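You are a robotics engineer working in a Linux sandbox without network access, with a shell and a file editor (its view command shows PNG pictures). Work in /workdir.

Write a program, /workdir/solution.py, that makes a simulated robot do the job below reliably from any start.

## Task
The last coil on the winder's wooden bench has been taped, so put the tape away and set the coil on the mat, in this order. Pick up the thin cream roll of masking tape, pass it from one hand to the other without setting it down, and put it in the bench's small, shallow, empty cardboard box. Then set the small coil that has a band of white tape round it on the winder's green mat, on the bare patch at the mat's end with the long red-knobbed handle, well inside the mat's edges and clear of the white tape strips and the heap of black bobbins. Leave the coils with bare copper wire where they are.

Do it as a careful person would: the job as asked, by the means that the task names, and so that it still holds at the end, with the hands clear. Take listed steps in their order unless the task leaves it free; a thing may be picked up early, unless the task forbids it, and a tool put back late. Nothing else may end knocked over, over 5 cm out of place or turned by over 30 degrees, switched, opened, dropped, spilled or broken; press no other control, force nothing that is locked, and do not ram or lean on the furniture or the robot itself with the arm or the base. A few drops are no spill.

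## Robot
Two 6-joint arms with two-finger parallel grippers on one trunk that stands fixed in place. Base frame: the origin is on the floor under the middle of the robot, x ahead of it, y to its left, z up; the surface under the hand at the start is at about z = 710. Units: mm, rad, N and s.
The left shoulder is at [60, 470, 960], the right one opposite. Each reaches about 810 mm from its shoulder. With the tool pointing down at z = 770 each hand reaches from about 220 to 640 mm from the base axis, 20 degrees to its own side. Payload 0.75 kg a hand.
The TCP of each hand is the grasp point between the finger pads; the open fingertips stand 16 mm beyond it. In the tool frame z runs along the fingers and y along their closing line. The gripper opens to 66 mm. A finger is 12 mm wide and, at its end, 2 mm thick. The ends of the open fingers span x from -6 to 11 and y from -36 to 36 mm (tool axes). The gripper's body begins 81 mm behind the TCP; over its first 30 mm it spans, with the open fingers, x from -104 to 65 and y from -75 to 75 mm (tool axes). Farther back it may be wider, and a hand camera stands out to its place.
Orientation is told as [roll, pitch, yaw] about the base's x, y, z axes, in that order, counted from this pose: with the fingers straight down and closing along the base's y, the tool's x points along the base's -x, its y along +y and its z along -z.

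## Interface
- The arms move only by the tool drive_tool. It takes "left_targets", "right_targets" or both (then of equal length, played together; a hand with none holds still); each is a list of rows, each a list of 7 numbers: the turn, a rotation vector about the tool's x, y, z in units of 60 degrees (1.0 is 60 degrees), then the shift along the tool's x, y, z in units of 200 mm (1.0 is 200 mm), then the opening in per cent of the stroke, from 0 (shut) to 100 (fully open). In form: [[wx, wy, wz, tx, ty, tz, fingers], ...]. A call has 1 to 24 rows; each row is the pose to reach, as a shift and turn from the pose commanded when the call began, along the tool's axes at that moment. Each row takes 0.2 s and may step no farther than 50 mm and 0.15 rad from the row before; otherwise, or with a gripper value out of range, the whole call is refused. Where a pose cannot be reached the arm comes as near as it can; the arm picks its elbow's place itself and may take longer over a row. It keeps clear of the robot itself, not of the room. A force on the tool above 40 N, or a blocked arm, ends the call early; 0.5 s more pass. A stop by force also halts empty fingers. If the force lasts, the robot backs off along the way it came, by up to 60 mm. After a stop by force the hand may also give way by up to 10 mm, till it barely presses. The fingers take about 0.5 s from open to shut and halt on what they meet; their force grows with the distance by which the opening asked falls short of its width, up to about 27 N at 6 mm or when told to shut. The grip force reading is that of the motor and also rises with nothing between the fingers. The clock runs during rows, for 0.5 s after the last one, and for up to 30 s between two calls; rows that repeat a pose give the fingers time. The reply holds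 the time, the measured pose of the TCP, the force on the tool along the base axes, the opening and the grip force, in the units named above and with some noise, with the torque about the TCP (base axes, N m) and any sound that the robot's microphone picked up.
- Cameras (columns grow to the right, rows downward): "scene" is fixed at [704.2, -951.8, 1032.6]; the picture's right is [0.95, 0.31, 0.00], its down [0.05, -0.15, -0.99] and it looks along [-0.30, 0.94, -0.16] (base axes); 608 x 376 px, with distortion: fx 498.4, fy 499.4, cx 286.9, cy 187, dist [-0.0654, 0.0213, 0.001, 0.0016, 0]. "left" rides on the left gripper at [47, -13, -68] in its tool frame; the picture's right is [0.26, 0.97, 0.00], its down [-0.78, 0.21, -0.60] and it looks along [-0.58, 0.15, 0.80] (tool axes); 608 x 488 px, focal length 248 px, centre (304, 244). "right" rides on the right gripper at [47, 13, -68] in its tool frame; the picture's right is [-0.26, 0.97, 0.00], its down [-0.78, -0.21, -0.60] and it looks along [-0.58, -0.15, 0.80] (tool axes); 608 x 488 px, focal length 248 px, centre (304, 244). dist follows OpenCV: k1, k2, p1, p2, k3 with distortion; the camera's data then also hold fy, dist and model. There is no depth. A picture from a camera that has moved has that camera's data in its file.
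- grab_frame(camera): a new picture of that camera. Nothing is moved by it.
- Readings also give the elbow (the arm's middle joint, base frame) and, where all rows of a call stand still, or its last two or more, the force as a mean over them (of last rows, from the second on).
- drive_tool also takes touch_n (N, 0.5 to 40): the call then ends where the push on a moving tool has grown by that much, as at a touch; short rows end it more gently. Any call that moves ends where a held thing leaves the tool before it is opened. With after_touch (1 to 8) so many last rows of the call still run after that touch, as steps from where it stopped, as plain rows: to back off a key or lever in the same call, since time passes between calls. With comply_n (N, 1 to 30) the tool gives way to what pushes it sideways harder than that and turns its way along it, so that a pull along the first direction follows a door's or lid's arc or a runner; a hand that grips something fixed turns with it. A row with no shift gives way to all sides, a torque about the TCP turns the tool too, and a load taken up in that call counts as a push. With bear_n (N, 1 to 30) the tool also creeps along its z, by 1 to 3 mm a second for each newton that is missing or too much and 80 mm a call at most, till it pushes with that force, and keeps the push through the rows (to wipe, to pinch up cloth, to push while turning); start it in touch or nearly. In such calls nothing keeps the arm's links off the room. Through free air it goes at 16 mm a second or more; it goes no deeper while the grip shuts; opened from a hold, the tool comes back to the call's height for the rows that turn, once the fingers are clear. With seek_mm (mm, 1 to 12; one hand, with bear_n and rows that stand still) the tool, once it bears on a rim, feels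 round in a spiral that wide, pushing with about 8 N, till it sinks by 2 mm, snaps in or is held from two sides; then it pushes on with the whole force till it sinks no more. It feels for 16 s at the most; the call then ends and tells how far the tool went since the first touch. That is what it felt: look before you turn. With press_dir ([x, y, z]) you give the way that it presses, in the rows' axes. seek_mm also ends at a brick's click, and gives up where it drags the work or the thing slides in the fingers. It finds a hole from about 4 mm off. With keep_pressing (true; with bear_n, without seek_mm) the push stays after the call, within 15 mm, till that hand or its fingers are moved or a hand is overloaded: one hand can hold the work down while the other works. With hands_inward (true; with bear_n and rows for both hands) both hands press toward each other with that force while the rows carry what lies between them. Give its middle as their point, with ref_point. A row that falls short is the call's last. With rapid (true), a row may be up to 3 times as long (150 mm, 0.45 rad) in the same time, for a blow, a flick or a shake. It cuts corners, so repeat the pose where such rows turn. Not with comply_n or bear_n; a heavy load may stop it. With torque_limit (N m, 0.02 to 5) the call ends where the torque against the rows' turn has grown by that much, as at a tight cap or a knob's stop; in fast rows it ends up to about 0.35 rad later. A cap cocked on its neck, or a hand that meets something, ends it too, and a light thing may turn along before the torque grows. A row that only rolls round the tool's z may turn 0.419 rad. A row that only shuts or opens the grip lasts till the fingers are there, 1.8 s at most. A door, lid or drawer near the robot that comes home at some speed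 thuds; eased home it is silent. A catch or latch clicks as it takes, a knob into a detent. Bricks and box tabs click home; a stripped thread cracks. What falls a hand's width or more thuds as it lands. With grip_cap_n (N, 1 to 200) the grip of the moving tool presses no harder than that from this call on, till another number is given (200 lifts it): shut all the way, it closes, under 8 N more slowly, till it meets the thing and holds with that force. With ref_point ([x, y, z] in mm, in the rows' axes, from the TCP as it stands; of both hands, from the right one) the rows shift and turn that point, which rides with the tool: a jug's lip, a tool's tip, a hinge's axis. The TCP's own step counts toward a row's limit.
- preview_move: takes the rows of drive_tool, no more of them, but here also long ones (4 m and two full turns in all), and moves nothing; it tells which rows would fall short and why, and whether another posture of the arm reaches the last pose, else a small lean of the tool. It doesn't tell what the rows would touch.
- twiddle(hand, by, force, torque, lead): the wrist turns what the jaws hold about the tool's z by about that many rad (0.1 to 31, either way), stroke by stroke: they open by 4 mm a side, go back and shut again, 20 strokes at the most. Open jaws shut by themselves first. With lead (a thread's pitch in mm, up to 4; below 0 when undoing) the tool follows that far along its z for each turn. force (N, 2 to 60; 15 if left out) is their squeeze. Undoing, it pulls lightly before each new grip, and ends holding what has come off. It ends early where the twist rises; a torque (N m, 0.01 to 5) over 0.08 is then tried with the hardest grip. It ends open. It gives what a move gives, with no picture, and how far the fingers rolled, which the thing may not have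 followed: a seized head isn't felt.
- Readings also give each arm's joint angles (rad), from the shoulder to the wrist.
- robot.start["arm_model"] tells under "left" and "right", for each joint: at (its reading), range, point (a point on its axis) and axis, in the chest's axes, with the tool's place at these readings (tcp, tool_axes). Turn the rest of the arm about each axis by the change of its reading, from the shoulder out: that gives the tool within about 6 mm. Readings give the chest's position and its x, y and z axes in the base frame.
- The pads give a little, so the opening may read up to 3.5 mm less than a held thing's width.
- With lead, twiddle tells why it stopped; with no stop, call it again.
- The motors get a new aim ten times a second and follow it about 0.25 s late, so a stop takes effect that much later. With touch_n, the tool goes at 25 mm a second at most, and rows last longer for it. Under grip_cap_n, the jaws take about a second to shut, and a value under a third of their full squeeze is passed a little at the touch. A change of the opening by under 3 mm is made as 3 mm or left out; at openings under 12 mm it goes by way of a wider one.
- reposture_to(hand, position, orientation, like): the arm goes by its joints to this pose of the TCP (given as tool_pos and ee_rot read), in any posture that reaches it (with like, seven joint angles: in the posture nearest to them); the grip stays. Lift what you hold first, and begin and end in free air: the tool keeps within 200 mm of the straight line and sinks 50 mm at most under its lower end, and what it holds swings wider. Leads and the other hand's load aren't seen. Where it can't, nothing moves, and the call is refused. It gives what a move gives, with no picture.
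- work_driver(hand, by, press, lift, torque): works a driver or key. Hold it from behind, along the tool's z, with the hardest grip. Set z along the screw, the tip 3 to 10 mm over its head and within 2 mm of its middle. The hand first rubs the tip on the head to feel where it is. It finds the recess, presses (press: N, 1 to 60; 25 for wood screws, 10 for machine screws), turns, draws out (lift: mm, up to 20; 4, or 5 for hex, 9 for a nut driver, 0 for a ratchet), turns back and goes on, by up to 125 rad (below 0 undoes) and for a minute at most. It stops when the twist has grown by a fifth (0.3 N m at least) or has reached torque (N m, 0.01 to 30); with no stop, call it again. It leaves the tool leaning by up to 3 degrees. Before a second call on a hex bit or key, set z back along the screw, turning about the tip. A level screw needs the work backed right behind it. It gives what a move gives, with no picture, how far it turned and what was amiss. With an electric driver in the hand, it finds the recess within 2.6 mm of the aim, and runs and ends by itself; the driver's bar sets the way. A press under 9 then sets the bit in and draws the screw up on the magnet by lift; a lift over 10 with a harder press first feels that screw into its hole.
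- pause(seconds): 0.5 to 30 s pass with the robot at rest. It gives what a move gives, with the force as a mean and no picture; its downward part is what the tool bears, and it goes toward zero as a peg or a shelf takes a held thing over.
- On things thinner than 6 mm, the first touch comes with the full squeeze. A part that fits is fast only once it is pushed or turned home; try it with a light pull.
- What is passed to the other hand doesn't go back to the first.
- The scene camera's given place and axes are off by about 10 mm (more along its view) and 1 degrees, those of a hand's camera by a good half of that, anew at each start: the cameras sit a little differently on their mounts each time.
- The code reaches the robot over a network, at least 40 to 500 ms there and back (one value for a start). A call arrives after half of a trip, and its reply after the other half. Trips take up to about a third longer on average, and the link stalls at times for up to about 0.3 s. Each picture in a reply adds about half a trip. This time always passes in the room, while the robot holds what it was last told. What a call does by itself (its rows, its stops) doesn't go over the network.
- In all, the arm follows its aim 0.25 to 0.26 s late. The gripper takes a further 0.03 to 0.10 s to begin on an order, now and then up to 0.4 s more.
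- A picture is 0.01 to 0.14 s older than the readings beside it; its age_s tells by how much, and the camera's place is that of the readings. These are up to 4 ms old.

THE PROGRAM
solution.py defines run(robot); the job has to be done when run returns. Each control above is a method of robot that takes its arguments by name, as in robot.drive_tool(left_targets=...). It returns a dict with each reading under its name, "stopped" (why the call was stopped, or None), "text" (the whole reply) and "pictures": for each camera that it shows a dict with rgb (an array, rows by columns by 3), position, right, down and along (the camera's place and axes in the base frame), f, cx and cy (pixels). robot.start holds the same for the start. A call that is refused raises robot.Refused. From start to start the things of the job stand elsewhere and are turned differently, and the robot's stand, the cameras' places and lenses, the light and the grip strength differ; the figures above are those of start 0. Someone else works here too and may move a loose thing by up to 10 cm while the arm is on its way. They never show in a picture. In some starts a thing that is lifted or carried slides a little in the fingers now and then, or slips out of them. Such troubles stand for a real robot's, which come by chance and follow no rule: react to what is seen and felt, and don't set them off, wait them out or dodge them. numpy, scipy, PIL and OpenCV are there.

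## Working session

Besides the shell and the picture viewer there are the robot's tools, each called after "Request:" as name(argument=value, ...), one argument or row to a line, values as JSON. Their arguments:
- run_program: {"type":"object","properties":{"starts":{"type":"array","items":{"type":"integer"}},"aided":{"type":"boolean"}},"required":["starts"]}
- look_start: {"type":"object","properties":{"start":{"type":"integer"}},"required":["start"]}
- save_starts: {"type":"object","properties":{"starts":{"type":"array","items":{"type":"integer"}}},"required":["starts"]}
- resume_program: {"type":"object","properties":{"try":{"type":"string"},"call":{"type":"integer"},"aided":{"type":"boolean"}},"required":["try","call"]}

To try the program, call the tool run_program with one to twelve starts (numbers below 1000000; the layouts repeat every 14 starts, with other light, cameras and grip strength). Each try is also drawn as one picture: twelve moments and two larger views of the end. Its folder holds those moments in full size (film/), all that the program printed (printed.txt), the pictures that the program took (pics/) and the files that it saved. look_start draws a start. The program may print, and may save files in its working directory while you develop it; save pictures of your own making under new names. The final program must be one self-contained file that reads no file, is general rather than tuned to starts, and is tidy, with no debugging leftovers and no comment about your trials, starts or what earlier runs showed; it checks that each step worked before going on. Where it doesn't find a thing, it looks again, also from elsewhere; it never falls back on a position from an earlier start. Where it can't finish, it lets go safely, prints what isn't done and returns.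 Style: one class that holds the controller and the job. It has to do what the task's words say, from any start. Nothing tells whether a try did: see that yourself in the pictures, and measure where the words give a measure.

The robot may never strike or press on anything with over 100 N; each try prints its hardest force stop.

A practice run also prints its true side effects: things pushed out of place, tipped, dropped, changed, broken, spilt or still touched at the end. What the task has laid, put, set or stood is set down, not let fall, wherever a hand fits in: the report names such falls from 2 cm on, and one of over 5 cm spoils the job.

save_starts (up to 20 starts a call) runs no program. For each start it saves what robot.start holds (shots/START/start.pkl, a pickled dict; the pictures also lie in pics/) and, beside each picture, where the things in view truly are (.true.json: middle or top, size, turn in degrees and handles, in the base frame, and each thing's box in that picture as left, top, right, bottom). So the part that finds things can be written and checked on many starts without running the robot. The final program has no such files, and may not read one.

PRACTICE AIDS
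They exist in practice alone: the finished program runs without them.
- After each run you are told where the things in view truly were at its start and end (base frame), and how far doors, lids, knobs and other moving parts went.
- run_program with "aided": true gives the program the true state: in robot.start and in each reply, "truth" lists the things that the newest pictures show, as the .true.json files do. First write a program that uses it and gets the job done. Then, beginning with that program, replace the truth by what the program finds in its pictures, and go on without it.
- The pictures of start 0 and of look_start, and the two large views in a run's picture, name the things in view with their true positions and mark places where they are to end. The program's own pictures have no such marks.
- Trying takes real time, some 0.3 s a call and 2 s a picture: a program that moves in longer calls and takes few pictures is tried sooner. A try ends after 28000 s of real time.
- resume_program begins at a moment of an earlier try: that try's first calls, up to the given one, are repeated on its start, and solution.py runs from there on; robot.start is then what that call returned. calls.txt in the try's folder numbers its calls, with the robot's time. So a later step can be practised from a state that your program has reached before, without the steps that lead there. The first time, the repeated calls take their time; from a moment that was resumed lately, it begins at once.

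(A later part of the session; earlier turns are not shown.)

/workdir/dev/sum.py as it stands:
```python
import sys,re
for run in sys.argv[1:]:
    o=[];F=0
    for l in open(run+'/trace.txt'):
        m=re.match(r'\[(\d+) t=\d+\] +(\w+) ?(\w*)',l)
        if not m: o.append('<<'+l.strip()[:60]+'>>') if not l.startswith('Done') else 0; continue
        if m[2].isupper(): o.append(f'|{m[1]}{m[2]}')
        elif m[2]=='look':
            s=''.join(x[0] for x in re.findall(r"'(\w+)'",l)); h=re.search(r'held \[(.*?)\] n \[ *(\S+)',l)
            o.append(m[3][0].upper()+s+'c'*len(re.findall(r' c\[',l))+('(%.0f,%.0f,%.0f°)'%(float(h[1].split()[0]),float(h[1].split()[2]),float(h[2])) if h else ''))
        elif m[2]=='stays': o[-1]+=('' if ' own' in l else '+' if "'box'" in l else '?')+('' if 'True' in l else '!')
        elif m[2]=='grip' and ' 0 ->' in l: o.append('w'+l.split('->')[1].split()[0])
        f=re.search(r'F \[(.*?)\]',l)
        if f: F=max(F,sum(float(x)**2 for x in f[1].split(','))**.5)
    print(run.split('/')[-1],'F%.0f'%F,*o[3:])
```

```bash
cd /workdir && python dev/sum.py runs/022_* | cut -c1-700
```

```text
022_start3014 F21 Rbmc Rbmrc Lbmr Lbmrcc Rbmrcc |17PICK_ROLL Rr+ Rr+ Rr+ w6.1 Rr(3,9,-0°) |35PASS_ROLL Lbrc(3,9,-3°) Lbrc(3,9,-3°) Lmr(3,9,-3°) w6.1 |49LAY_ROLL Lbr(4,5,1°) Lbr(4,5,1°) Lbrc Rbmrc |71PICK_COIL |71INSPECT Rcc Rc+ Rc+ w24.3 |84SET_COIL Rm |95RECOVER <<cpu 11 s>>
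022_start3017 F17 Rmcc Rbmrcc Lbmr Lbmrcc Rbmrcc |17PICK_ROLL Rr+ Rr+ Rr+ w5.4 Rr(3,8,-12°) |34PASS_ROLL Lbr(2,6,-14°) Lr(2,7,-15°) Lrc(2,6,-14°) w5.4 |49LAY_ROLL Lbr(2,11,1°) Lbr(2,11,0°) Lbrc Rbmrcc |70PICK_COIL |70INSPECT Rc Rc+ Rc+ w20.8 |84SET_COIL R |93RECOVER <<cpu 11 s>>
022_start3019 F23 Rbmcc Rbmr Lbmc Lbmrc Rbmrcc |17PICK_ROLL Rr+ Rr+ Rr+ w5.7 Rr(5,6,-0°) |35PASS_ROLL Lbrc(5,6,2°) Lbrc(5,8,1°) Lbrc(4,6,2°) w6.1 |51LAY_ROLL Lbr(3,4,0°) Lbr(3,4,-0°) Lbr Rbmr |69PICK_COIL |69INSPECT Rc Rc+ Rcc+ w23.6 |83SET_COIL R |94RECOVER <<cpu 10 s>>
022_start3023 F18 Rbmrcc Rbmc Lbmr Lbmrcc Rbmrccc |17PICK_ROLL Lr+ Lr+ Lr+ w5.3 Lr(4,7,0°) |35PASS_ROLL Rbr(2,9,0°) Rmr(3,11,2°) Rmr(3,10,2°) w5.3 |51LAY_ROLL Rbr(3,11,-0°) Rbr(3,11,0°) Rbrc Rbmrc |66PICK_COIL |66INSPECT Rcc Rc+ Rc+ w21.1 |79SET_COIL Rm |90RECOVER <<cpu 11 s>>
022_start3028 F17 Rbmc Rbmrc Lbmr Lbmrcc Rbmrcc |17PICK_ROLL Rrc+! Rr+ Rr+ Rr+ w6.3 Rr(2,9,-23°) |40PASS_ROLL Lr(2,9,-23°) Lrc(1,8,-23°) Lrc(1,8,-24°) w6.0 |55LAY_ROLL Lbr(5,1,-1°) Lbr(5,1,-1°) Lbr Rbmrc |75PICK_COIL |75INSPECT Rc Rc+ Rc+ w23.4 |87SET_COIL Rm |96RECOVER <<cpu 11 s>>
022_start3031 F18 Rmc Rbmrcc Lbmr Lbmrcc Rbmc |17PICK_ROLL Rr+ Rr+ Rr+ w5.9 Rr(3,8,-12°) |34PASS_ROLL Lbr(2,7,-14°) Lbr(2,7,-14°) Lr(2,7,-13°) w5.2 |49LAY_ROLL Lbr(5,5,1°) Lbr(5,5,1°) Lbrc Rbmrc |70PICK_COIL |70INSPECT Rc Rc+ Rc+ w22.4 |84SET_COIL R |93RECOVER <<cpu 10 s>>
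022_start3033 F21 Rbmcc Rbmrc Lbmc Lbmrc Rbmrcc |17PICK_ROLL Rr+ Rr+ Rr+ w5.9 Rr(3,8,-2°) |35PASS_ROLL Lbr(3,7,1°) Lbrc(2,6,-1°) Lbrc(2,6,-1°) w5.8 |51LAY_ROLL Lbr(4,0,-1°) Lbr(4,-0,-2°) Lbr Rbmr |69PICK_COIL |69INSPECT Rc Rc+ Rc+ w23.3 |83SET_COIL R |94RECOVER <<cpu 10 s>>
022_start3037 F18 Rbmrcc Rbmrc Lbmr Lbmrcc Rbmrcc |17PICK_ROLL Lr+ Lr+ Lr+ w5.5 Lr(4,7,1°) |35PASS_ROLL <<Trouble: the left hand was stopped: stopped in row 10 (left >> |38RECOVER |40SEARCH Rbmcc Rbmc Rm Rbmc Rmc Rmc Lr |59PICK_ROLL Lrc+ Lr+ Lr+ w6.7 Lr(4,5,2°) |77PASS_ROLL Rr(5,6,-0°) Rmr(5,6,-1°) Rmr(5,7,-1°) w6.3 |90LAY_ROLL Rbr(4,5,0°) Rbr(4,6,1°) Rbrcc Rbmrc |107PICK_COIL |107INSPECT Rcc Rc+ Rc+ w21.5 |121SET_COIL Rm |132RECOVER <<cpu 18 s>>
022_start3042 F18 Rbmc Rbmrcc Lbmr Lbmrcc Rbmrcc |17PICK_ROLL Rbr Rr+ Rr+ w5.4 Rr(2,10,1°) |34PASS_ROLL Lbrc(3,9,-1°) Lmrc(3,9,-1°) Lmr(2,9,0°) w5.4 |48LAY_ROLL Lbr(5,2,-0°) Lbr(5,2,0°) Lbr Rbmr |70PICK_COIL |70INSPECT Rc Rc+ Rc+ w24.0 |83SET_COIL Rm |94RECOVER <<cpu 11 s>>
022_start3045 F16 Rmcc Rbmrcc Lbmrc Lbmrcc Rbmrc |17PICK_ROLL Rr+ Rr+ Rr+ w5.7 Rr(3,9,-13°) |34PASS_ROLL Lbr(2,8,-12°) Lbr(2,8,-13°) Lbrc(1,8,-12°) w5.5 |49LAY_ROLL Lbr(4,5,-1°) Lr(4,4,0°) |59SEARCH Rmcc(4,4,0°) Rbmcc(4,4,0°)+! Lbr(4,5,-1°) Lbr(4,4,-0°) Lbrc Rbmrc |84PICK_COIL |84INSPECT Rc Rc+ Rc+ w22.7 |98SET_COIL R |107RECOVER <<cpu 13 s>>
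022_start3047 F26 Rbmcc Rbmrcc Lbmc Lbmrcc Rbmrcc |17PICK_ROLL Rr+ Rr+ Rr+ w5.5 Rr(5,7,-0°) |35PASS_ROLL Lbrcc(5,6,1°) Lbrc(5,6,-0°) Lbrcc(4,6,0°) w5.2 |51LAY_ROLL Lbr(3,3,-1°) Lr(3,3,-0°)+ Lbr Rbmr |70PICK_COIL |70INSPECT Rc Rc+ Rc+ w23.2 |84SET_COIL Rm |95RECOVER <<cpu 11 s>>
022_start3051 F21 Rmcc Rbmrc Lbmr Lbmrccc Rbmrcc |15PICK_ROLL Lr+ Lr+ Lr+ w5.2 Lr(3,8,0°) |33PASS_ROLL Rbr(1,10,1°) Rbr(0,10,1°) Rbr(-0,10,2°) w5.8 |49LAY_ROLL Rbr(4,5,2°) Rr(4,6,2°)+ Rbrc Rbmr |65PICK_COIL |65INSPECT Rcc Rcc+ Rc+ w21.2 |78SET_COIL R |89RECOVER <<cpu 12 s>>
```

```bash
cd /workdir && cp main.py dev/main_v22.py && cp main.py solution.py && wc -l solution.py && sed -n 1,330p solution.py
```

```text
1317 solution.py
"""Put the masking tape in the box by way of both hands, then set the taped coil on the mat.

The hand cameras find the things by their outlines. One Kalman filter holds the places of the
things together with the arms' joint errors and the cameras' mounts, so that every picture also
calibrates the robot. Poses are 4 x 4 matrices in the base frame, in mm and rad.
"""
import functools
import itertools
from types import SimpleNamespace

import cv2
import numpy as np
from numpy.linalg import inv, norm
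from scipy.spatial.distance import cdist
from scipy.spatial.transform import Rotation

SIDE = {"left": 1, "right": -1}
OTHER = {"left": "right", "right": "left"}
DOWN = np.diag([-1.0, 1.0, -1.0, 1.0])

# The robot: stroke, usable joint range, and the outline of an open fingertip in the tool frame.
STROKE = 66.0
TIP_X, TIP_Z = 4.0, 16.0
JOINT_LOW = np.array([-2.0, -0.9, 0.7, -2.95, 0.25, -2.95])
JOINT_HIGH = np.array([2.0, 1.17, 2.8, 2.95, 2.05, 2.95])
FINGERTIP = np.array([[12.1, 39.2, 2.3], [9.3, 33.3, 16.3], [-0.8, 33.0, 15.7], [-5.1, 33.9, 1.7]])
FINGER_PARTS = (((17.5, (-2.5, 11), 2), (-30, (-19, 21), 20)),  # Cuts: z, span in x, thickness.
                ((-30, (-19, 21), 20), (-42, (-22, 26), 24), (-64, (-22, 26), 24)))

# The things. Each one's frame lies in its top face; the mat's at its front corner by the handle.
BENCH_Z = 710.0
ROLL_OUTER, ROLL_INNER, ROLL_WALL, ROLL_HEIGHT = 46.0, 38.0, 42.0, 8.0
SQUASH = 0.87  # A gripped roll shrinks to this along the fingers' closing line, its frame's y.
OTHER_FACE = np.array([[1, 0, 0, 0], [0, -1, 0, 0], [0, 0, -1, -ROLL_HEIGHT], [0, 0, 0, 1]])
BOX_LENGTH, BOX_WIDTH, BOX_HEIGHT, BOX_FLOOR = 80.0, 60.0, 70.0, 4.0
MAT_HEIGHT, MAT_LENGTH = 90.0, 600.0
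COIL_HEIGHT = 19.0
COIL_SHADES = ((0.3, 0.9), (0.8, 0.9), (0.33, 0.33))  # Its top, its top in a glare, its underside.
HOVER = BOX_HEIGHT + 10  # Fingers this high over the bench clear the box, wherever it stands.
HELD = (4, 1.5, 4, 0.07, 0.15, 0.01)  # The spread of a thing's pose in the fingers.


# ---------------------------------------------------------------- geometry

def unit(vectors):
    return vectors / np.maximum(norm(vectors, axis=-1, keepdims=True), 1e-9)


def shift(x=0.0, y=0.0, z=0.0):
    pose = np.eye(4)
    pose[:3, 3] = x, y, z
    return pose


def spin(axis, angles):
    """Turns about the axis "x", "y" or "z"."""
    i, j = {"x": (1, 2), "y": (2, 0), "z": (0, 1)}[axis]
    poses = np.tile(np.eye(4), np.shape(angles) + (1, 1))
    poses[..., i, i] = poses[..., j, j] = np.cos(angles)
    poses[..., j, i], poses[..., i, j] = np.sin(angles), -np.sin(angles)
    return poses


def frame(values):
    """Poses from six numbers each: a shift and a rotation vector."""
    flat = np.reshape(values, (-1, 6))
    poses = np.tile(np.eye(4), (len(flat), 1, 1))
    poses[:, :3, 3] = flat[:, :3]
    poses[:, :3, :3] = Rotation.from_rotvec(np.array(flat[:, 3:])).as_matrix()
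    return poses.reshape(np.shape(values)[:-1] + (4, 4))


def apply(poses, points):
    return points @ np.swapaxes(poses[..., :3, :3], -1, -2) + poses[..., None, :3, 3]


def gap(a, b):
    return norm(a[:3, 3] - b[:3, 3])


def pointing(heading, tilt=0.0):
    """The tool pointing down, then tipped toward the heading; its camera is at the rear."""
    return spin("z", heading) @ spin("y", -tilt) @ DOWN


def pinch(heading, tilt):
    """The tool pose that has the lowest corner of its fingertips on the plane z = 0."""
    return shift(z=5 * abs(np.sin(tilt))) @ pointing(heading, tilt) @ shift(-TIP_X, 0, -TIP_Z)


def all_round(count):
    return np.arange(count) * 2 * np.pi / count


def straight_edge(a, b, count):
    """Outline rows (a point and the way to its bright side) of an edge bright on its left."""
    a, b = np.array([*a, 0.0]), np.array([*b, 0.0])
    points = a + (b - a) * np.linspace(0, 1, count + 2)[1:-1, None]
    return np.c_[points, np.tile(np.cross([0, 0, 1], unit(b - a)), (count, 1))]


def rectangle(x, y, count):
    """The outline of a rectangle that is bright outside."""
    corners = [(x, y), (x, -y), (-x, -y), (-x, y), (x, y)]
    return np.vstack([straight_edge(a, b, count) for a, b in zip(corners, corners[1:])])


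RADII = spin("z", all_round(36))[:, :3, 0]
OUTLINES = {
    "roll": np.r_[np.c_[ROLL_OUTER * RADII, -RADII], np.c_[ROLL_INNER * RADII, RADII]],
    "box": rectangle(BOX_LENGTH, BOX_WIDTH, 16),
    "mat": np.r_[straight_edge((0, 0), (130, 0), 16), straight_edge((0, 160), (0, 0), 16),
                 straight_edge((0, MAT_LENGTH), (0, 200), 32)],
}


def strayed(pose, planned, name):
    """Whether a thing's outline lies too far from where a plan has it."""
    return abs(apply(pose - planned, OUTLINES[name][:, :3])).max() > 12


# ---------------------------------------------------------------- pictures

def pixels(view, points):
    """The pixels of points given in the camera's frame."""
    return points[..., :2] / np.maximum(points[..., 2:], 1.0) * view.focal + view.centre


def read(image, where):
    """The image between its pixels; zero outside it."""
    flat = np.clip(where, -9, 9999).astype(np.float32).reshape(-1, where.shape[-2], 2)
    values = cv2.remap(image, flat[..., 0], flat[..., 1], cv2.INTER_LINEAR)
    return values.reshape(where.shape[:-1] + image.shape[2:])


def disc(radius):
    return cv2.getStructuringElement(cv2.MORPH_ELLIPSE, (2 * radius + 1, 2 * radius + 1))


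def hide(view, pose, corners):
    """Mark the part of the picture that a convex body covers."""
    where = pixels(view, apply(inv(view.pose) @ pose, corners))
    cv2.fillConvexPoly(view.clear, cv2.convexHull(where.astype(np.int32)), 0)


def chart(view, plane, half, step):
    """A grid in a plane, and the pixels that show it."""
    x, y = np.meshgrid(*(np.arange(-h, h + step / 2, step) for h in half), indexing="ij")
    grid = np.dstack([x, y, 0 * x])
    return grid, pixels(view, apply(inv(view.pose) @ plane, grid))


def edge_pixels(view, local, points, tangents):
    """The pixels of edge points, and the edges' normals in the picture."""
    where = pixels(view, apply(local, points))
    along = unit(pixels(view, apply(local, points + 0.1 * tangents)) - where)
    return where, along[:, ::-1] * [1, -1]


def snap(image, where, normals, reach):
    """The steepest rise of the image along each normal: its pixel and its slope."""
    offsets = np.linspace(-1, 1, 41) * np.reshape(reach, (-1, 1)) * np.ones((len(where), 1))
    line = where[:, None] + offsets[..., None] * normals[:, None]
    slope = read(image, line + normals[:, None] / 2) - read(image, line - normals[:, None] / 2)
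    peak = slope.argmax(1)
    near = abs(offsets - offsets[np.arange(len(peak)), peak, None]) < 1.5
    weight = (slope - 0.7 * slope.max(1, keepdims=True)).clip(0) * near + 1e-9
    found = where + normals * ((weight * offsets).sum(1) / weight.sum(1))[:, None]
    return found, slope.max(1) * (peak > 0) * (peak < 40)


def scan(view, image, outline, plane, half, yaws, contrast):
    """The poses in a part of a plane at which the image's edges fit an outline best."""
    step = 2.5
    cells = np.round(apply(spin("z", yaws), outline[:, :3])[..., :2] / step).astype(int)
    ways = np.round(np.add.outer(yaws, np.arctan2(outline[:, 4], outline[:, 3])) * 18 / np.pi).astype(int) % 36
    pad = abs(cells).max((0, 1))
    grid, where = chart(view, plane, half + pad * step, step)
    dx, dy = np.gradient(cv2.GaussianBlur(read(image, where), (0, 0), 0.5))
    hidden = cv2.erode(read(view.clear, where), disc(1)) < 0.99
    size = np.hypot(dx, dy) + 1e-6
    answers = {}
    for way in np.unique(ways):
        x, y, _ = RADII[way].astype(np.float32)
        answer = np.minimum(size / contrast, 1) * ((dx * x + dy * y) / size * 8 - 7).clip(0)
        answer[hidden] = 0.3
        answers[way] = cv2.dilate(answer, np.ones((3, 3)))
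    rows, columns = hidden.shape - 2 * pad
    scores = np.zeros((len(yaws), rows, columns), np.float32)
    for score, turned_cells, turned_ways in zip(scores, cells, ways):
        for (i, j), way in zip(turned_cells + pad, turned_ways):
            score += answers[way][i:i + rows, j:j + columns]
    poses = []
    while len(poses) < 4 and scores.max() > 0.45 * len(outline):
        k, i, j = np.unravel_index(scores.argmax(), scores.shape)
        poses.append(plane @ shift(*grid[i + pad[0], j + pad[1]]) @ spin("z", yaws[k]))
        scores[:, max(i - 2, 0):i + 3, max(j - 2, 0):j + 3] = 0
    return poses


def trace(view, image, outline, pose, least):
    """Fit an outline to the edges near a pose. None where too few of them show."""
    points, bright = outline[:, :3], outline[:, 3:]
    tangents = np.cross(bright, [0, 0, 1])
    local, moved = inv(view.pose) @ pose, np.zeros(6)
    stiffness = np.diag(np.array([15, 15, 15, 0.08, 0.08, 0.08]) ** -2.0)
    for reach in (6, 3.5, 2):
        here = local @ frame(moved)
        where, normals = edge_pixels(view, here, points, tangents)
        scale = ((pixels(view, apply(here, points + bright)) - where) * normals).sum(1)
        found, slope = snap(image, where, normals, np.clip(reach * scale, 1.5, 18))
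        shown = (read(view.clear, where) > 0.99) & (scale > 0.15)
        good = shown & (slope > least) & (read(view.clear, found) > 0.99)
        if good.sum() < 12:
            return None
        tolerance = np.maximum(0.5 * scale, 0.9)
        for _ in range(5):
            trials = local @ frame(moved + 1e-4 * np.eye(7, 6, -1))
            miss = ((pixels(view, apply(trials, points)) - found) * normals).sum(-1)
            slopes = (miss[1:] - miss[0]) / 1e-4
            weighted = slopes * good / (1 + (miss[0] / tolerance * 3 / reach) ** 2)
            moved -= np.linalg.solve(weighted @ slopes.T + stiffness,
                                     weighted @ miss[0] + stiffness @ moved)
    good &= abs(miss[0]) < tolerance
    return SimpleNamespace(pose=pose @ frame(moved), good=good, shown=shown, points=points[good],
                           found=found[good], normals=normals[good])


def is_cardboard(view, fit):
    """Whether a seen rim is evenly brown on both sides of its edge."""
    rim = OUTLINES["box"][fit.shown]
    points = np.r_[rim[:, :3] - 3 * rim[:, 3:], rim[:, :3] + 3 * rim[:, 3:]]
    where = pixels(view, apply(inv(view.pose) @ fit.pose, points))
    red, _, blue = read(view.rgb, where)[read(view.clear, where) > 0.99].T
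    least, usual = np.percentile((red - blue) / (red + blue + 10), [8, 50]) if len(red) else (0, 0)
    return least > max(0.6 * usual, 0.08)


def is_mat(view, fit):
    """Whether the mat's end, if it is among the seen edges, has no more green beyond it."""
    end = OUTLINES["mat"][:16]
    points = np.vstack([end[:, :3] - out * end[:, 3:] for out in (10, 18, 35, 55)])
    where = pixels(view, apply(inv(view.pose) @ fit.pose, points))
    beyond = read(view.green, where)[read(view.clear, where) > 0.99]
    return not fit.good[:16].any() or len(beyond) >= 10 and np.mean(beyond > 0.2) < 0.08


def clearest(fits):
    return max(fits, key=lambda fit: 3 * fit.good.sum() - 2 * fit.shown.sum(), default=None)


def find_outline(view, name, plane, half, yaws=(0.0,), expected=False):
    """The best sighting of the roll, box or mat, or None. Less will do where it is expected."""
    image, least, cover, share, test = {"roll": (view.light, 0.05, 0.36, 0.65, None),
                                        "box": (view.light, 0.02, 0.5, 0.82, is_cardboard),
                                        "mat": (view.green, 0.05, 0.25, 0.6, is_mat)}[name]
    if expected:
        cover, share = 0.27, 0.8 * share
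    outline = OUTLINES[name]
    fits = [trace(view, image, outline, pose, least)
            for pose in scan(view, image, outline, plane, half, np.array(yaws), 2.5 * least)]
    return clearest(fit for fit in fits
                    if fit and fit.good.mean() >= cover and fit.good.sum() >= share * fit.shown.sum()
                    and unit((inv(fit.pose) @ view.pose)[:3, 3] - fit.points.mean(0))[2] > 0.4
                    and (test is None or test(view, fit)))


def find_held_roll(view, pose):
    """The gripped roll near a pose, by a narrowing random search for its edges of either shade."""
    local = inv(view.pose) @ pose
    eye, rim = inv(local)[:3, 3], OUTLINES["roll"] * [1, SQUASH, 1, SQUASH, 1, 1]
    near, far = sorted((0, -ROLL_HEIGHT), key=lambda z: abs(eye[2] - z))
    wall_shows = (unit(eye - rim[:, :3]) * rim[:, 3:]).sum(1) < -0.15
    edges = np.r_[rim + near * np.eye(6)[2], rim[wall_shows] + far * np.eye(6)[2]]
    points = edges[:, :3]
    _, normals = edge_pixels(view, local, points, np.cross(edges[:, 3:], [0, 0, 1]))
    scale = view.focal / norm(eye)
    random, spread = np.random.default_rng(0), np.array([5, 5, 5, 0.1, 0.15, 0.03, 0.015])
    best = np.zeros((1, 7))
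    for width, size in ((2.0, 1), (1.6, 0.5), (1.3, 0.3), (1.0, 0.2), (0.8, 0.12), (0.6, 0.08), (0.5, 0.05)):
        image = cv2.GaussianBlur(view.colour, (0, 0), 0.4 * width * scale)
        trials = random.choice(best, 1500) + size * spread * random.normal(size=(1500, 7))
        poses = local @ frame(trials[:, :6])
        poses[:, :3, 1] *= 1 + trials[:, 6:]
        where, step = pixels(view, apply(poses, points)), max(width * scale, 1) * normals
        shown = read(view.clear, where) > 0.99
        sharp = np.tanh(norm(read(image, where + step) - read(image, where - step), axis=2) / 0.2)
        order = np.argsort(0.4 * norm(trials / spread, axis=1) ** 2 - np.where(shown, sharp, 0.5).sum(1))
        best = trials[order[:30]]
    top = order[0]
    good = shown[top] & (sharp[top] > 0.5)
    points = points * [1, 1 + trials[top, 6], 1]
    return SimpleNamespace(pose=pose @ frame(trials[top, :6]), good=good, shown=shown[top], points=points[good],
                           found=where[top, good], normals=normals[good])


def find_fingertip(view, local, side):
    """The dark outline of one open fingertip, in the form that trace gives."""
    corners = FINGERTIP * [1, side, 1]
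    parts = np.linspace(0, 1, 9)[1:-1, None]
    points = np.vstack([a + (b - a) * parts for a, b in zip(corners, corners[1:])])
    tangents = -side * np.repeat(unit(np.diff(corners, axis=0)), len(parts), 0)
    where, normals = edge_pixels(view, local, points, tangents)
    trials = where + np.mgrid[-45:46, -45:46].reshape(2, -1).T[:, None]
    inside, outside = (read(view.light, trials + k * normals) for k in (-2, 2))
    where = trials[((outside - inside).clip(-0.4, 0.4) - 0.2 * inside).mean(1).argmax()]
    found, slope = snap(view.grey, where, normals, 3)
    good = slope > 5
    if good.reshape(3, -1).sum(1).min() < 5:
        return None
    return SimpleNamespace(points=points[good], found=found[good], normals=normals[good])


@functools.lru_cache(maxsize=None)
def coil_pattern(yaw, shades):
    """A coil from above at 0.75 mm a pixel.

    Upright it shows a flange and a plate in these two shades, and a black hole. Lying (shades is
    None) it shows its band of tape between darker ends, with its axis along the yaw.
    """
    x, y = np.mgrid[-16:16.01:0.25, -16:16.01:0.25]
    a, b = abs(x * np.cos(yaw) + y * np.sin(yaw)), abs(y * np.cos(yaw) - x * np.sin(yaw))
    if shades is None:
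        pattern = np.where((a < 10) & (b < 11.5), np.where(a < 4.5, 0.9, 0.2), 0.5)
    else:
        pattern = np.where(np.hypot((a - 4).clip(0), (b - 3).clip(0)) < 9, shades[0], 0.5)
        pattern[(a < 12) & (b < 5.25)] = shades[1]
        pattern[(a < 3.75) & (b < 3.75)] = 0.0
    return cv2.blur(pattern.astype(np.float32), (5, 5))[7:-7:3, 7:-7:3]
```

```bash
cd /workdir && sed -n 330,820p solution.py
```

```text
def match_coil(view, near, half, upright=True):
    """The top of a coil near a pose, and how well it fits (up to 1). A hole has to fit by itself, too."""
    grid, where = chart(view, near, (half + 15, half + 15), 0.75)
    top = np.sqrt(read(view.grey if upright else view.rgb[..., 2], where))
    best, pose, hole = -1.0, near, np.s_[11:-11, 11:-11]
    for yaw, shades in itertools.product(all_round(48)[:24], COIL_SHADES if upright else (None,)):
        pattern = coil_pattern(yaw, shades)
        scores = cv2.matchTemplate(top, pattern, cv2.TM_CCOEFF_NORMED)
        if upright:
            scores -= 0.5 * (cv2.matchTemplate(top[hole], pattern[hole], cv2.TM_CCOEFF_NORMED) < 0.75)
        _, score, _, (j, i) = cv2.minMaxLoc(scores)
        if score > best:
            middle = grid[i + len(pattern) // 2, j + len(pattern) // 2]
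            best, pose = score, near @ shift(*middle) @ spin("z", yaw)
    return pose, best


# ---------------------------------------------------------------- the controller and the job

class TapeAndCoilJob:
    def __init__(self, robot):
        self.robot = robot
        self.reading = robot.start
        self.slots, self.anchors = {}, {}
        self.state, self.cov = np.zeros(0), np.zeros((0, 0))
        self.arms, self.joints, self.aim, self.wood = {}, {}, {}, {}
        self.trim = {hand: np.zeros(6) for hand in SIDE}
        self.opening = {hand: STROKE for hand in SIDE}
        self.load = {hand: None for hand in SIDE}
        self.coils = []
        self.taker = self.bare_spot = self.coil_goal = None
        self.upset = self.laying_tried = False
        self.random = np.random.default_rng(0)
        self.admit("bench", None, shift(z=BENCH_Z), (0, 0, 6, 0, 0, 0))
        for hand in SIDE:
            self.set_up_arm(hand)

    # ------------------------------------------------------------ kinematics

    def set_up_arm(self, hand):
        """Take an arm's lengths and camera mount from the start, with their likely errors."""
        model = self.reading["arm_model"][hand]
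        shoulder, elbow, wrist = np.array(model["point"])[[1, 3, 5]]
        upper, ahead = elbow - shoulder, unit((wrist - shoulder)[:2])
        self.arms[hand] = SimpleNamespace(
            shoulder=shoulder + self.reading["chest position"], upper=norm(upper),
            fore=norm(wrist - elbow), hand=norm(model["tcp"] - wrist),
            bend=np.arctan2(upper[:2] @ ahead, upper[2]) - model["at"][1])
        tool = self.read_tool(hand)
        self.joints[hand] = self.inverse(hand, tool)[0]
        mount = inv(tool) @ self.read_camera(self.reading["pictures"][hand])
        self.admit(hand + " camera", hand, mount, (5, 5, 9, 0.009, 0.009, 0.009))
        self.admit(hand, None, None, (0.015, 0.015, 0.02, 0.045, 0.045, 0.06))
        tips = self.forward(hand, self.joints[hand] + 1e-4 * np.eye(7, 6, -1))[:, :3, 3]
        slopes, slot = (tips[1:] - tips[0]) / 1e-4, self.slots[hand]
        self.cov[slot, slot] = inv(inv(self.cov[slot, slot]) + slopes @ slopes.T / 6 ** 2)

    def read_tool(self, hand):
        turn = Rotation.from_euler("xyz", self.reading[hand + "_ee_rot"]).as_rotvec()
        return frame(np.r_[self.reading[hand + "_tool_pos"], turn]) @ DOWN

    @staticmethod
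    def read_camera(picture):
        axes = np.array([picture["right"], picture["down"], picture["along"]]).T
        return frame(np.r_[picture["position"], Rotation.from_matrix(axes).as_rotvec()])

    def elbow(self, hand, joints):
        """The frame at the elbow, with its z along the forearm."""
        arm = self.arms[hand]
        return (shift(*arm.shoulder) @ spin("z", joints[..., 0]) @ spin("y", joints[..., 1] + arm.bend)
                @ shift(z=arm.upper) @ spin("y", joints[..., 2] - arm.bend))

    def forward(self, hand, joints):
        arm = self.arms[hand]
        return (self.elbow(hand, joints) @ shift(z=arm.fore) @ spin("z", joints[..., 3])
                @ spin("y", joints[..., 4]) @ spin("z", joints[..., 5]) @ shift(z=arm.hand))

    def inverse(self, hand, poses):
        """The joint angles for tool poses, and how far they stay inside the usable range."""
        arm = self.arms[hand]
        x, y, z = np.moveaxis(poses[..., :3, 3] - arm.hand * poses[..., :3, 2] - arm.shoulder, -1, 0)
        cosine = (x * x + y * y + z * z - arm.upper ** 2 - arm.fore ** 2) / (2 * arm.upper * arm.fore)
        fold = np.arccos(np.clip(cosine, -1, 1))
        inner = np.arctan2(arm.fore * np.sin(fold), arm.upper + arm.fore * np.cos(fold))
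        first = np.stack([np.arctan2(y, x), np.arctan2(np.hypot(x, y), z) - inner - arm.bend,
                          fold + arm.bend], -1)
        rest = inv(self.elbow(hand, first)) @ poses
        last = np.stack([np.arctan2(rest[..., 1, 2], rest[..., 0, 2]),
                         np.arccos(np.clip(rest[..., 2, 2], -1, 1)),
                         np.arctan2(rest[..., 2, 1], -rest[..., 2, 0])], -1)
        joints = np.concatenate([first, last], -1)
        slack = np.minimum(joints - JOINT_LOW, JOINT_HIGH - joints).min(-1)
        return joints, slack - np.maximum(cosine - 1, 0)

    # ------------------------------------------------------------ the filter

    def admit(self, name, parent, anchor, spread):
        """Start a thing's estimate anew: its pose on its parent and the spread of that pose."""
        if name not in self.slots:
            self.slots[name] = slice(len(self.state), len(self.state) + 6)
            self.state, self.cov = np.pad(self.state, (0, 6)), np.pad(self.cov, (0, 6))
        slot = self.slots[name]
        self.anchors[name] = parent, anchor
        self.state[slot] = self.cov[slot] = self.cov[:, slot] = 0
        self.loosen(name, spread)

    def loosen(self, name, spread):
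        slot = self.slots[name]
        self.cov[slot, slot] += np.diag(np.square(spread) * np.ones(6))

    def pose(self, name, states=None):
        """Where a hand, a camera or a thing is believed to be."""
        errors = (self.state if states is None else states)[..., self.slots[name]]
        if name in SIDE:
            return self.forward(name, self.joints[name] + errors)
        parent, anchor = self.anchors[name]
        return (self.pose(parent, states) if parent else np.eye(4)) @ anchor @ frame(errors)

    def posture(self, hand):
        """The joint angles that the arm is believed to have truly."""
        return self.joints[hand] + self.state[self.slots[hand]]

    def fuse(self, view, name, fit, noise=0.7):
        """Update the filter with a sighting. False if that contradicts what is known."""
        camera, count, state = view.hand + " camera", len(self.state), self.state
        scatter = noise ** 2 * (np.eye(len(fit.points)) + 0.3 + 0.3 * fit.normals @ fit.normals.T)
        for _ in range(4):
            trials = state + 1e-5 * np.eye(count + 1, count, -1)
            local = inv(self.pose(camera, trials)) @ self.pose(name, trials)
            miss = ((pixels(view, apply(local, fit.points)) - fit.found) * fit.normals).sum(-1)
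            slopes = (miss[1:] - miss[0]).T / 1e-5
            surprise = slopes @ (state - self.state) - miss[0]
            weight = inv(slopes @ self.cov @ slopes.T + scatter)
            gain = self.cov @ slopes.T @ weight
            state = self.state + gain @ surprise
        if not surprise @ weight @ surprise < 25 + 0.6 * len(surprise):
            return False
        keep = np.eye(count) - gain @ slopes
        self.state, self.cov = state, keep @ self.cov @ keep.T + gain @ scatter @ gain.T
        view.pose = self.pose(camera)
        return True

    def level(self, view, pose, height):
        """A seen pose laid flat, and slid along the line of sight to a height over the bench."""
        eye = view.pose[:3, 3]
        ray = pose[:3, 3] - eye
        place = eye + ray * (self.pose("bench")[2, 3] + height - eye[2]) / ray[2]
        return shift(*place) @ spin("z", np.arctan2(pose[1, 0], pose[0, 0]))

    def settle(self, view, name, fit, height, noise=0.7):
        """Fuse a sighting of a thing that lies flat at this height, or (None) leans.

        If it is not where it was, it has been moved, and its estimate starts anew.
        """
        if name in self.anchors and self.fuse(view, name, fit, noise):
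            return True
        before = self.state.copy(), self.cov.copy(), dict(self.slots), dict(self.anchors)
        if height is None:
            pose, spread = fit.pose, (20, 20, 20, 0.15, 0.15, 0.002)
        else:
            pose = self.level(view, fit.pose, height)
            spread = (80, 80, 0.3, 0.002, 0.002, 0.3 if name in ("box", "mat") else 0.002)
        self.admit(name, "bench", inv(self.pose("bench")) @ pose, spread)
        if self.fuse(view, name, fit, noise):
            return True
        self.state, self.cov, self.slots, self.anchors = before
        return False

    # ------------------------------------------------------------ looking

    def take_view(self, hand, picture=None):
        """A hand camera's picture, with its believed pose and the part the fingers leave clear."""
        picture = picture or self.robot.grab_frame(camera=hand)["pictures"][hand]
        tool = self.read_camera(picture) @ inv(self.anchors[hand + " camera"][1])
        self.joints[hand] = self.inverse(hand, tool)[0]
        self.loosen(hand, 0.0006)
        rgb = cv2.GaussianBlur(np.asarray(picture["rgb"], np.float32), (0, 0), 0.7)
        grey = rgb.mean(2)
        view = SimpleNamespace(
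            hand=hand, pose=self.pose(hand + " camera"), focal=picture["f"], seen=set(),
            centre=np.array([picture["cx"], picture["cy"]]) - 0.5, rgb=rgb, grey=grey,
            colour=np.log(rgb + 30) @ np.float32([[0.33, 3, 0], [0.33, -3, 2], [0.33, 0, -2]]),
            light=np.log(grey + 40), clear=np.zeros_like(grey), coils=[],
            green=((rgb[..., 1] - rgb[..., 0]) / (rgb[..., 1] + 40)).clip(0))
        width = self.width(hand)
        if width > STROKE - 1:
            for side in (-1, 1):
                fit = find_fingertip(view, inv(view.pose) @ self.pose(hand), side)
                if fit:
                    self.fuse(view, hand, fit, 1.2)
        view.clear[4:-4, 4:-4] = 1
        for side, part in itertools.product((-1, 1), FINGER_PARTS):
            corners = [(x, side * (width / 2 + y), z) for z, span, thick in part for x in span for y in (-1, thick)]
            hide(view, self.pose(hand), np.array(corners))
        return view

    def look(self, hand, picture=None):
        """Take a picture and update all that it shows. Its field seen names those things."""
        view = self.take_view(hand, picture)
        held = "roll" in self.load.values()
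        if held:
            self.see_held_roll(view)
        self.see_mat(view)
        if "mat" in self.anchors:
            if not held:
                self.see_on_bench(view, "roll")
            self.see_on_bench(view, "box")
            if not self.load[hand]:
                self.see_coils(view)
            if self.upset and self.coil_goal is not None:
                self.see_coils(view, on_mat=True)
            elif self.upset and not held and "roll" not in view.seen:
                self.see_leaning_roll(view)
        return view

    def see_mat(self, view):
        if "mat" in self.anchors:
            fit = find_outline(view, "mat", self.pose("mat"), (60, 60), np.linspace(-0.1, 0.1, 21))
            known = fit and self.fuse(view, "mat", fit, 2.0)
        else:
            plane = self.pose("bench") @ shift(580, -330, MAT_HEIGHT)
            fit = find_outline(view, "mat", plane, (150, 220), np.linspace(-0.25, 0.25, 41))
            known = fit and fit.good[:16].sum() >= 5 and self.settle(view, "mat", fit, MAT_HEIGHT, 2.0)
        if known:
            view.seen.add("mat")

    def see_on_bench(self, view, name):
        """Look for a thing where it was, then on all of the bench that lies before the mat."""
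        height, half, yaws, noise = {"roll": (ROLL_HEIGHT, (260, 380), (0.0,), 0.7),
                                     "box": (BOX_HEIGHT, (220, 330), all_round(90)[:45], 1.2)}[name]
        if name in self.anchors:
            fit = find_outline(view, name, self.pose(name), (10, 10), expected=True)
            if fit and self.fuse(view, name, fit, noise):
                view.seen.add(name)
                return
        plane = self.pose("mat") @ shift(-170, 290, height - MAT_HEIGHT)
        fit = find_outline(view, name, plane, half, yaws)
        if fit and name == "roll" and self.in_box(self.level(view, fit.pose, height)):
            height += BOX_FLOOR
        if fit and self.settle(view, name, fit, height, noise):
            view.seen.add(name)

    def see_leaning_roll(self, view):
        """Look for a fallen roll that leans on something: a pale patch that a tilted ring fits."""
        step, plane, fits = 2, self.pose("mat") @ shift(-185, 300, 40 - MAT_HEIGHT), []
        grid, where = chart(view, plane, (260, 400), step)
        tint = self.tint(view, where)
        pale = (tint[..., 2] > 1.15 * tint[..., 0]) & (tint[..., 0] > 0.6)
        for contour in cv2.findContours(np.uint8(pale), cv2.RETR_LIST, cv2.CHAIN_APPROX_NONE)[0]:
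            (j, i), radius = cv2.minEnclosingCircle(contour)
            if 38 < step * radius < 75 and cv2.contourArea(contour, oriented=True) < 0:
                for heading, tilt in itertools.product(all_round(16), (0.2, 0.45, 0.7, 0.95, 1.15)):
                    middle = self.level(view, plane @ shift(*grid[int(i), int(j)]), 6 + ROLL_OUTER * np.sin(tilt))
                    fits.append(find_outline(view, "roll", middle @ spin("z", heading) @ spin("y", tilt), (15, 15)))
        fit = clearest(fit for fit in fits if fit and fit.good.mean() > 0.6 and
                       abs(apply(inv(self.pose("bench")) @ fit.pose, ROLL_OUTER * RADII)[:, 2].min() - 7) < 12)
        if fit and self.settle(view, "roll", fit, None):
            view.seen.add("roll")

    def see_held_roll(self, view):
        """Follow the held roll, which may slide in the fingers, and mark what it covers."""
        fit = find_held_roll(view, self.pose("roll"))
        self.loosen("roll", np.multiply(HELD, 0.4))
        if fit.good.sum() >= max(25, 0.78 * fit.shown.sum()) and self.fuse(view, "roll", fit, 1.5):
            view.seen.add("roll")
        piece = np.array(list(itertools.product((ROLL_INNER - 2, ROLL_OUTER + 2), (-5, 5), (1, -ROLL_HEIGHT - 1))))
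        for turn in spin("z", all_round(36)):
            hide(view, self.pose("roll"), apply(turn, piece) * [1, SQUASH, 1])

    def in_box(self, pose):
        if "box" not in self.anchors:
            return False
        x, y, _ = (inv(self.pose("box")) @ pose)[:3, 3]
        return abs(x) < BOX_LENGTH and abs(y) < BOX_WIDTH

    def tint(self, view, where):
        """The colours of pixels as shares of the wood's colour, as this camera shows that."""
        return (read(view.rgb, where) + 3) / (self.wood.get(view.hand, 128) + 3)

    def unlike_wood(self, view, where, clear):
        """Which pixels of a chart of the bench are bluer, redder or much darker than its wood."""
        usual = np.median(read(view.rgb, where)[clear], 0)
        self.wood.setdefault(view.hand, usual)
        grey, tint = np.where(clear, read(view.grey, where), usual.mean()), self.tint(view, where)
        return ((tint[..., 2] > 1.25 * tint[..., 0]) | (tint[..., 0] > 1.3 * tint[..., 1])
                | (grey < 0.5 * cv2.medianBlur(grey.astype(np.uint8), 51)))

    def see_coils(self, view, on_mat=False):
        """Note the coils in view: small patches of another colour on the bench or the bare mat."""
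        middle, half = ((52, 90, 0), (60, 98)) if on_mat else ((-185, 300, -MAT_HEIGHT), (215, 400))
        step, plane = 1.5, self.pose("mat") @ shift(*middle) @ shift(z=COIL_HEIGHT / 2)
        grid, where = chart(view, plane, half, step)
        near = norm(apply(plane, grid) - view.pose[:3, 3], axis=2) < 2.6 * (view.pose - plane)[2, 3]
        clear = near & (read(view.clear, where) > 0.99)
        if clear.sum() < 2000:
            return
        odd = read(view.green, where) < 0.2 if on_mat else self.unlike_wood(view, where, clear)
        odd = cv2.morphologyEx(np.uint8(odd & clear), cv2.MORPH_CLOSE, disc(2))
        odd = cv2.morphologyEx(odd, cv2.MORPH_OPEN, disc(5))
        inner = cv2.erode(np.uint8(clear), disc(1), borderValue=0)
        for contour in cv2.findContours(odd, cv2.RETR_LIST, cv2.CHAIN_APPROX_NONE)[0]:
            (j, i), size, _ = cv2.minAreaRect(contour)
            whole = inner[contour[:, 0, 1], contour[:, 0, 0]].mean() > 0.9
            if whole and odd[int(i), int(j)] and 17 < step * min(size) < 38 and step * max(size) < 75:
                self.note_coil(view, plane @ shift(*grid[int(i), int(j), :2], COIL_HEIGHT / 2))

    def note_coil(self, view, pose):
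        """Note a patch. Its stance is "upright", "lying" (only with tape) or, if unclear, None."""
        from_above = unit(view.pose[:3, 3] - pose[:3, 3])[2] > 0.8
        for stance, least in (("upright", 0.52), ("lying", 0.7 if from_above else 1)):
            top, score = match_coil(view, pose, 9, stance == "upright")
            if score > least:
                break
        else:
            stance, top = None, pose
        coil = min(self.coils, key=lambda known: gap(known.pose, top), default=None)
        if coil is None or gap(coil.pose, top) > 24:
            coil = SimpleNamespace(stance=None, copper=0.5, detail=0.0)
            self.coils.append(coil)
        coil.pose, coil.stance = top, stance or coil.stance
        view.coils.append(coil)
        if stance == "upright":
            self.judge_winding(view, coil)

    def judge_winding(self, view, coil):
        """Keep the share of copper on a coil's barrel from the view that shows most of it."""
        eye = view.pose[:3, 3] - coil.pose[:3, 3]
        hidden = 2.5 + 4.5 * eye[2] / max(norm(eye[:2]), 1)
        depths = np.arange(max(hidden, 5), 13.5, 0.5)
        detail = len(depths) * 0.5 * view.focal * norm(eye[:2]) / norm(eye) ** 2
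        if detail > coil.detail:
            ways = spin("z", np.arctan2(eye[1], eye[0]) + np.linspace(-0.7, 0.7, 9))[:, :3, 0]
            barrel = coil.pose[:3, 3] + 10.5 * ways - depths[:, None, None] * [0, 0, 1]
            tint = self.tint(view, pixels(view, apply(inv(view.pose), barrel)))
            coil.copper, coil.detail = np.mean(tint[..., 0] > 1.1 * tint[..., 1]), detail

    def viewpoints(self, hand):
        side = SIDE[hand]
        return [shift(x, side * y, z) @ pointing(-side * heading, tilt) for x, y, z, heading, tilt in (
            (370, 320, 1000, 0.0, -0.3), (380, 150, 970, 0.6, -0.28), (460, 230, 960, 0.2, -0.1),
            (310, 50, 960, 1.0, -0.15), (330, 330, 900, 0.9, -0.1), (440, 80, 880, 0.3, 0.2))]

    def look_from(self, hand, pose):
        self.park(OTHER[hand])
        self.travel(hand, pose)
        return self.look(hand)

    def search(self, name, hands):
        """Look from one place after another until a thing shows."""
        if not any(name in self.look_from(hand, pose).seen for hand in hands for pose in self.viewpoints(hand)):
            raise RuntimeError(f"the {name} was not found")

    def box_stays(self, planned, view, doubt):
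        """Whether the box stands as planned, by this view or else by one from the resting hand.

        In doubt, a box that neither of them shows counts as moved and is searched for.
        """
        if "box" not in view.seen:
            view = self.take_view(OTHER[view.hand])
            self.see_on_bench(view, "box")
        if doubt and "box" not in view.seen:
            self.search("box", (view.hand, OTHER[view.hand]))
            return False
        return not strayed(self.pose("box"), planned, "box")

    # ------------------------------------------------------------ keeping clear

    def obstacles(self):
        """Blocks (pose, low corner, high corner) that stand for the room; the bench is the first."""
        blocks = [(self.pose("bench"), (0, -700, -50), (1200, 900, 0)),
                  (np.eye(4), (-150, -625, 770), (172, 625, 835))]
        for arm in self.arms.values():
            blocks.append((shift(*arm.shoulder), (-70, -70, -130), (70, 70, 40)))
        if "mat" in self.anchors:
            parts = [((-6, -3, -18), (300, 603, 0)), ((125, 15, 0), (300, 585, 45)),
                     ((145, -50, -90), (450, 0, 215)), ((165, 0, 90), (450, 650, 250)),
                     ((190, -200, 150), (400, -20, 350)), ((60, 630, 60), (400, 950, 350)),
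                     ((-140, 640, -90), (145, 875, 55))]
            parts += [((86, y - 18, 120), (200, y + 18, 162)) for y in range(74, 600, 100)]
            blocks += [(self.pose("mat"), low, high) for low, high in parts]
        if "box" in self.anchors:
            for half in (self.pose("box"), self.pose("box") @ spin("z", np.pi)):
                blocks += [(half, (BOX_LENGTH, -75, -BOX_HEIGHT), (BOX_LENGTH + 18, 75, 1)),
                           (half, (-92, BOX_WIDTH, -BOX_HEIGHT), (92, BOX_WIDTH + 22, 1))]
        return blocks

    def spheres(self, hand, joints, opening):
        """Balls that cover the fingers (the first eight), hand, forearm and load."""
        balls = [(x, side * (opening / 2 + y), z, radius) for side in (-1, 1) for x, y, z, radius in
                 ((4, 2, 10, 7), (4, 5, -8, 12), (3, 9, -30, 19), (0, 10, -58, 23))]
        balls += [(0, y, -96, 27) for y in (-50, -25, 0, 25, 50)]
        balls += [(-50, 0, -112, 20), (-85, 0, -110, 31), (51, -13 * SIDE[hand], -76, 19)]
        balls += [(0, 0, z, 37) for z in (-135, -170, -200)]
        if self.load[hand] == "roll":
            middle = self.held(hand) @ shift(z=-ROLL_HEIGHT / 2)
            balls += [(*point, 6) for point in apply(middle, ROLL_WALL * RADII[::3])]
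        balls = np.array(balls, float)
        forearm = np.array([(0, 0, z, 34) for z in (0, 60, 120, 170, 215, 260)], float)
        centres = np.concatenate([apply(self.forward(hand, joints), balls[:, :3]),
                                  apply(self.elbow(hand, joints), forearm[:, :3])], -2)
        return centres, np.r_[balls[:, 3], forearm[:, 3]]

    def clearance(self, hand, joints, opening, surface=None, target=None):
        """How far postures keep from all else. Fingers may come to the height surface."""
        centres, radii = self.spheres(hand, joints, opening)
        blocks = self.obstacles()
        blocks += [(coil.pose, (-15, -15, -COIL_HEIGHT), (15, 15, 3))
                   for coil in self.coils if coil.stance and coil is not target]
        other = OTHER[hand]
        others, sizes = self.spheres(other, self.posture(other), self.width(other))
        points = centres.reshape(-1, 3)
        nearest = (cdist(others, points) - sizes[:, None])[sizes > 6].min(0)
        for pose, *corners in blocks:
            low, high = (corners + pose[:3, 3] @ pose[:3, :3])[..., None]
            outside = abs(pose[:3, :3].T @ points.T - (low + high) / 2) - (high - low) / 2
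            distance = norm(outside.clip(0), axis=0) + outside.max(0).clip(None, 0)
            if surface is not None and pose[2, 3] + corners[1][2] < surface + 1:
                distance.reshape(-1, len(radii))[:, radii < 13] = np.inf
            nearest = np.minimum(nearest, distance)
        return (nearest.reshape(centres.shape[:-1]) - radii).min(-1)

    def rate(self, hand, poses, opening, surface=None, target=None):
        """How good tool poses are; below zero they are out of reach or touch something."""
        joints, slack = self.inverse(hand, np.asarray(poses))
        room = self.clearance(hand, joints, opening, surface, target)
        merit = 40 + np.minimum(room, 22) + 60 * np.minimum(slack, 0.2)
        merit -= 1.5 * abs(joints[..., [3, 5]]).sum(-1)
        return np.where((room > 2) & (slack > 0), merit, merit - 200)

    @staticmethod
    def best(options, merits, what):
        if np.max(merits) < 0:
            raise RuntimeError(f"there is no free way to {what}")
        return options[int(np.argmax(merits))]

    # ------------------------------------------------------------ moving

    def width(self, hand):
        return self.reading[hand + "_grip_width"]

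    def note_reply(self, reply):
        self.reading = reply
        for hand in SIDE:
            joints = self.inverse(hand, self.read_tool(hand))[0]
            self.loosen(hand, 0.0015 * min(abs(joints - self.joints[hand]).max(), 1))
            self.joints[hand] = joints

    def fix_aim(self, hand):
        """Command the pose that the hand is in, so that the rows have a known origin."""
        tool = self.read_tool(hand)
        self.aim[hand], self.trim[hand] = self.inverse(hand, tool)[0], np.zeros(6)
        try:
            self.note_reply(self.robot.reposture_to(
                hand=hand, position=self.reading[hand + "_tool_pos"],
                orientation=self.reading[hand + "_ee_rot"], like=self.reading[hand + "_joint angles"]))
        except self.robot.Refused:
            pass

    def send(self, hand, aims, openings):
        """Drive through motor aims (joint angles), one a row."""
        for first in range(0, len(aims), 24):
            part = slice(first, first + 24)
            steps = inv(self.forward(hand, self.aim[hand])) @ self.forward(hand, np.array(aims[part]))
            rows = np.c_[Rotation.from_matrix(steps[:, :3, :3]).as_rotvec() / np.radians(60),
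                         steps[:, :3, 3] / 200, np.clip(np.array(openings[part]) / STROKE * 100, 0, 100)]
            self.note_reply(self.robot.drive_tool(**{hand + "_targets": rows.tolist()}))
            self.aim[hand], self.opening[hand] = aims[part][-1], openings[part][-1]
            stopped = self.reading["stopped"]
            if stopped:
                self.fix_aim(hand)
                raise RuntimeError(f"the {hand} hand was stopped: {stopped}")

    def lead(self, hand, joints, way):
        """How far the aim has to lie from the joints to beat friction and sag, going that way."""
        arm = self.arms[hand]
        reach = arm.upper * np.sin(joints[1] + arm.bend) + arm.fore * np.sin(joints[1] + joints[2])
        sag = np.array([0, -0.052 * reach, -6.5, 0, 0, 0])
        friction = np.array([3.5, 0.047 * reach, 8.5, 4, 5.5, 6])
        return (sag + way * friction) / 1000 + self.trim[hand]

    def play(self, hand, path, pace):
        """Move through true postures, by at most pace mm a row, easing in and out."""
        turns = abs(np.diff(path, axis=0))
        lengths = np.maximum(norm(np.diff(self.forward(hand, path)[:, :3, 3], axis=0), axis=1),
                             250 * norm(turns, axis=1))
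        marks = np.r_[0, np.cumsum(lengths + 1e-6)]
        times = np.linspace(0, np.pi, int(1.5 * marks[-1] / pace) + 3)
        goals = np.array([np.interp(marks[-1] * (1 - np.cos(times)) / 2, marks, angles)
                          for angles in path.T]).T - self.state[self.slots[hand]]
```

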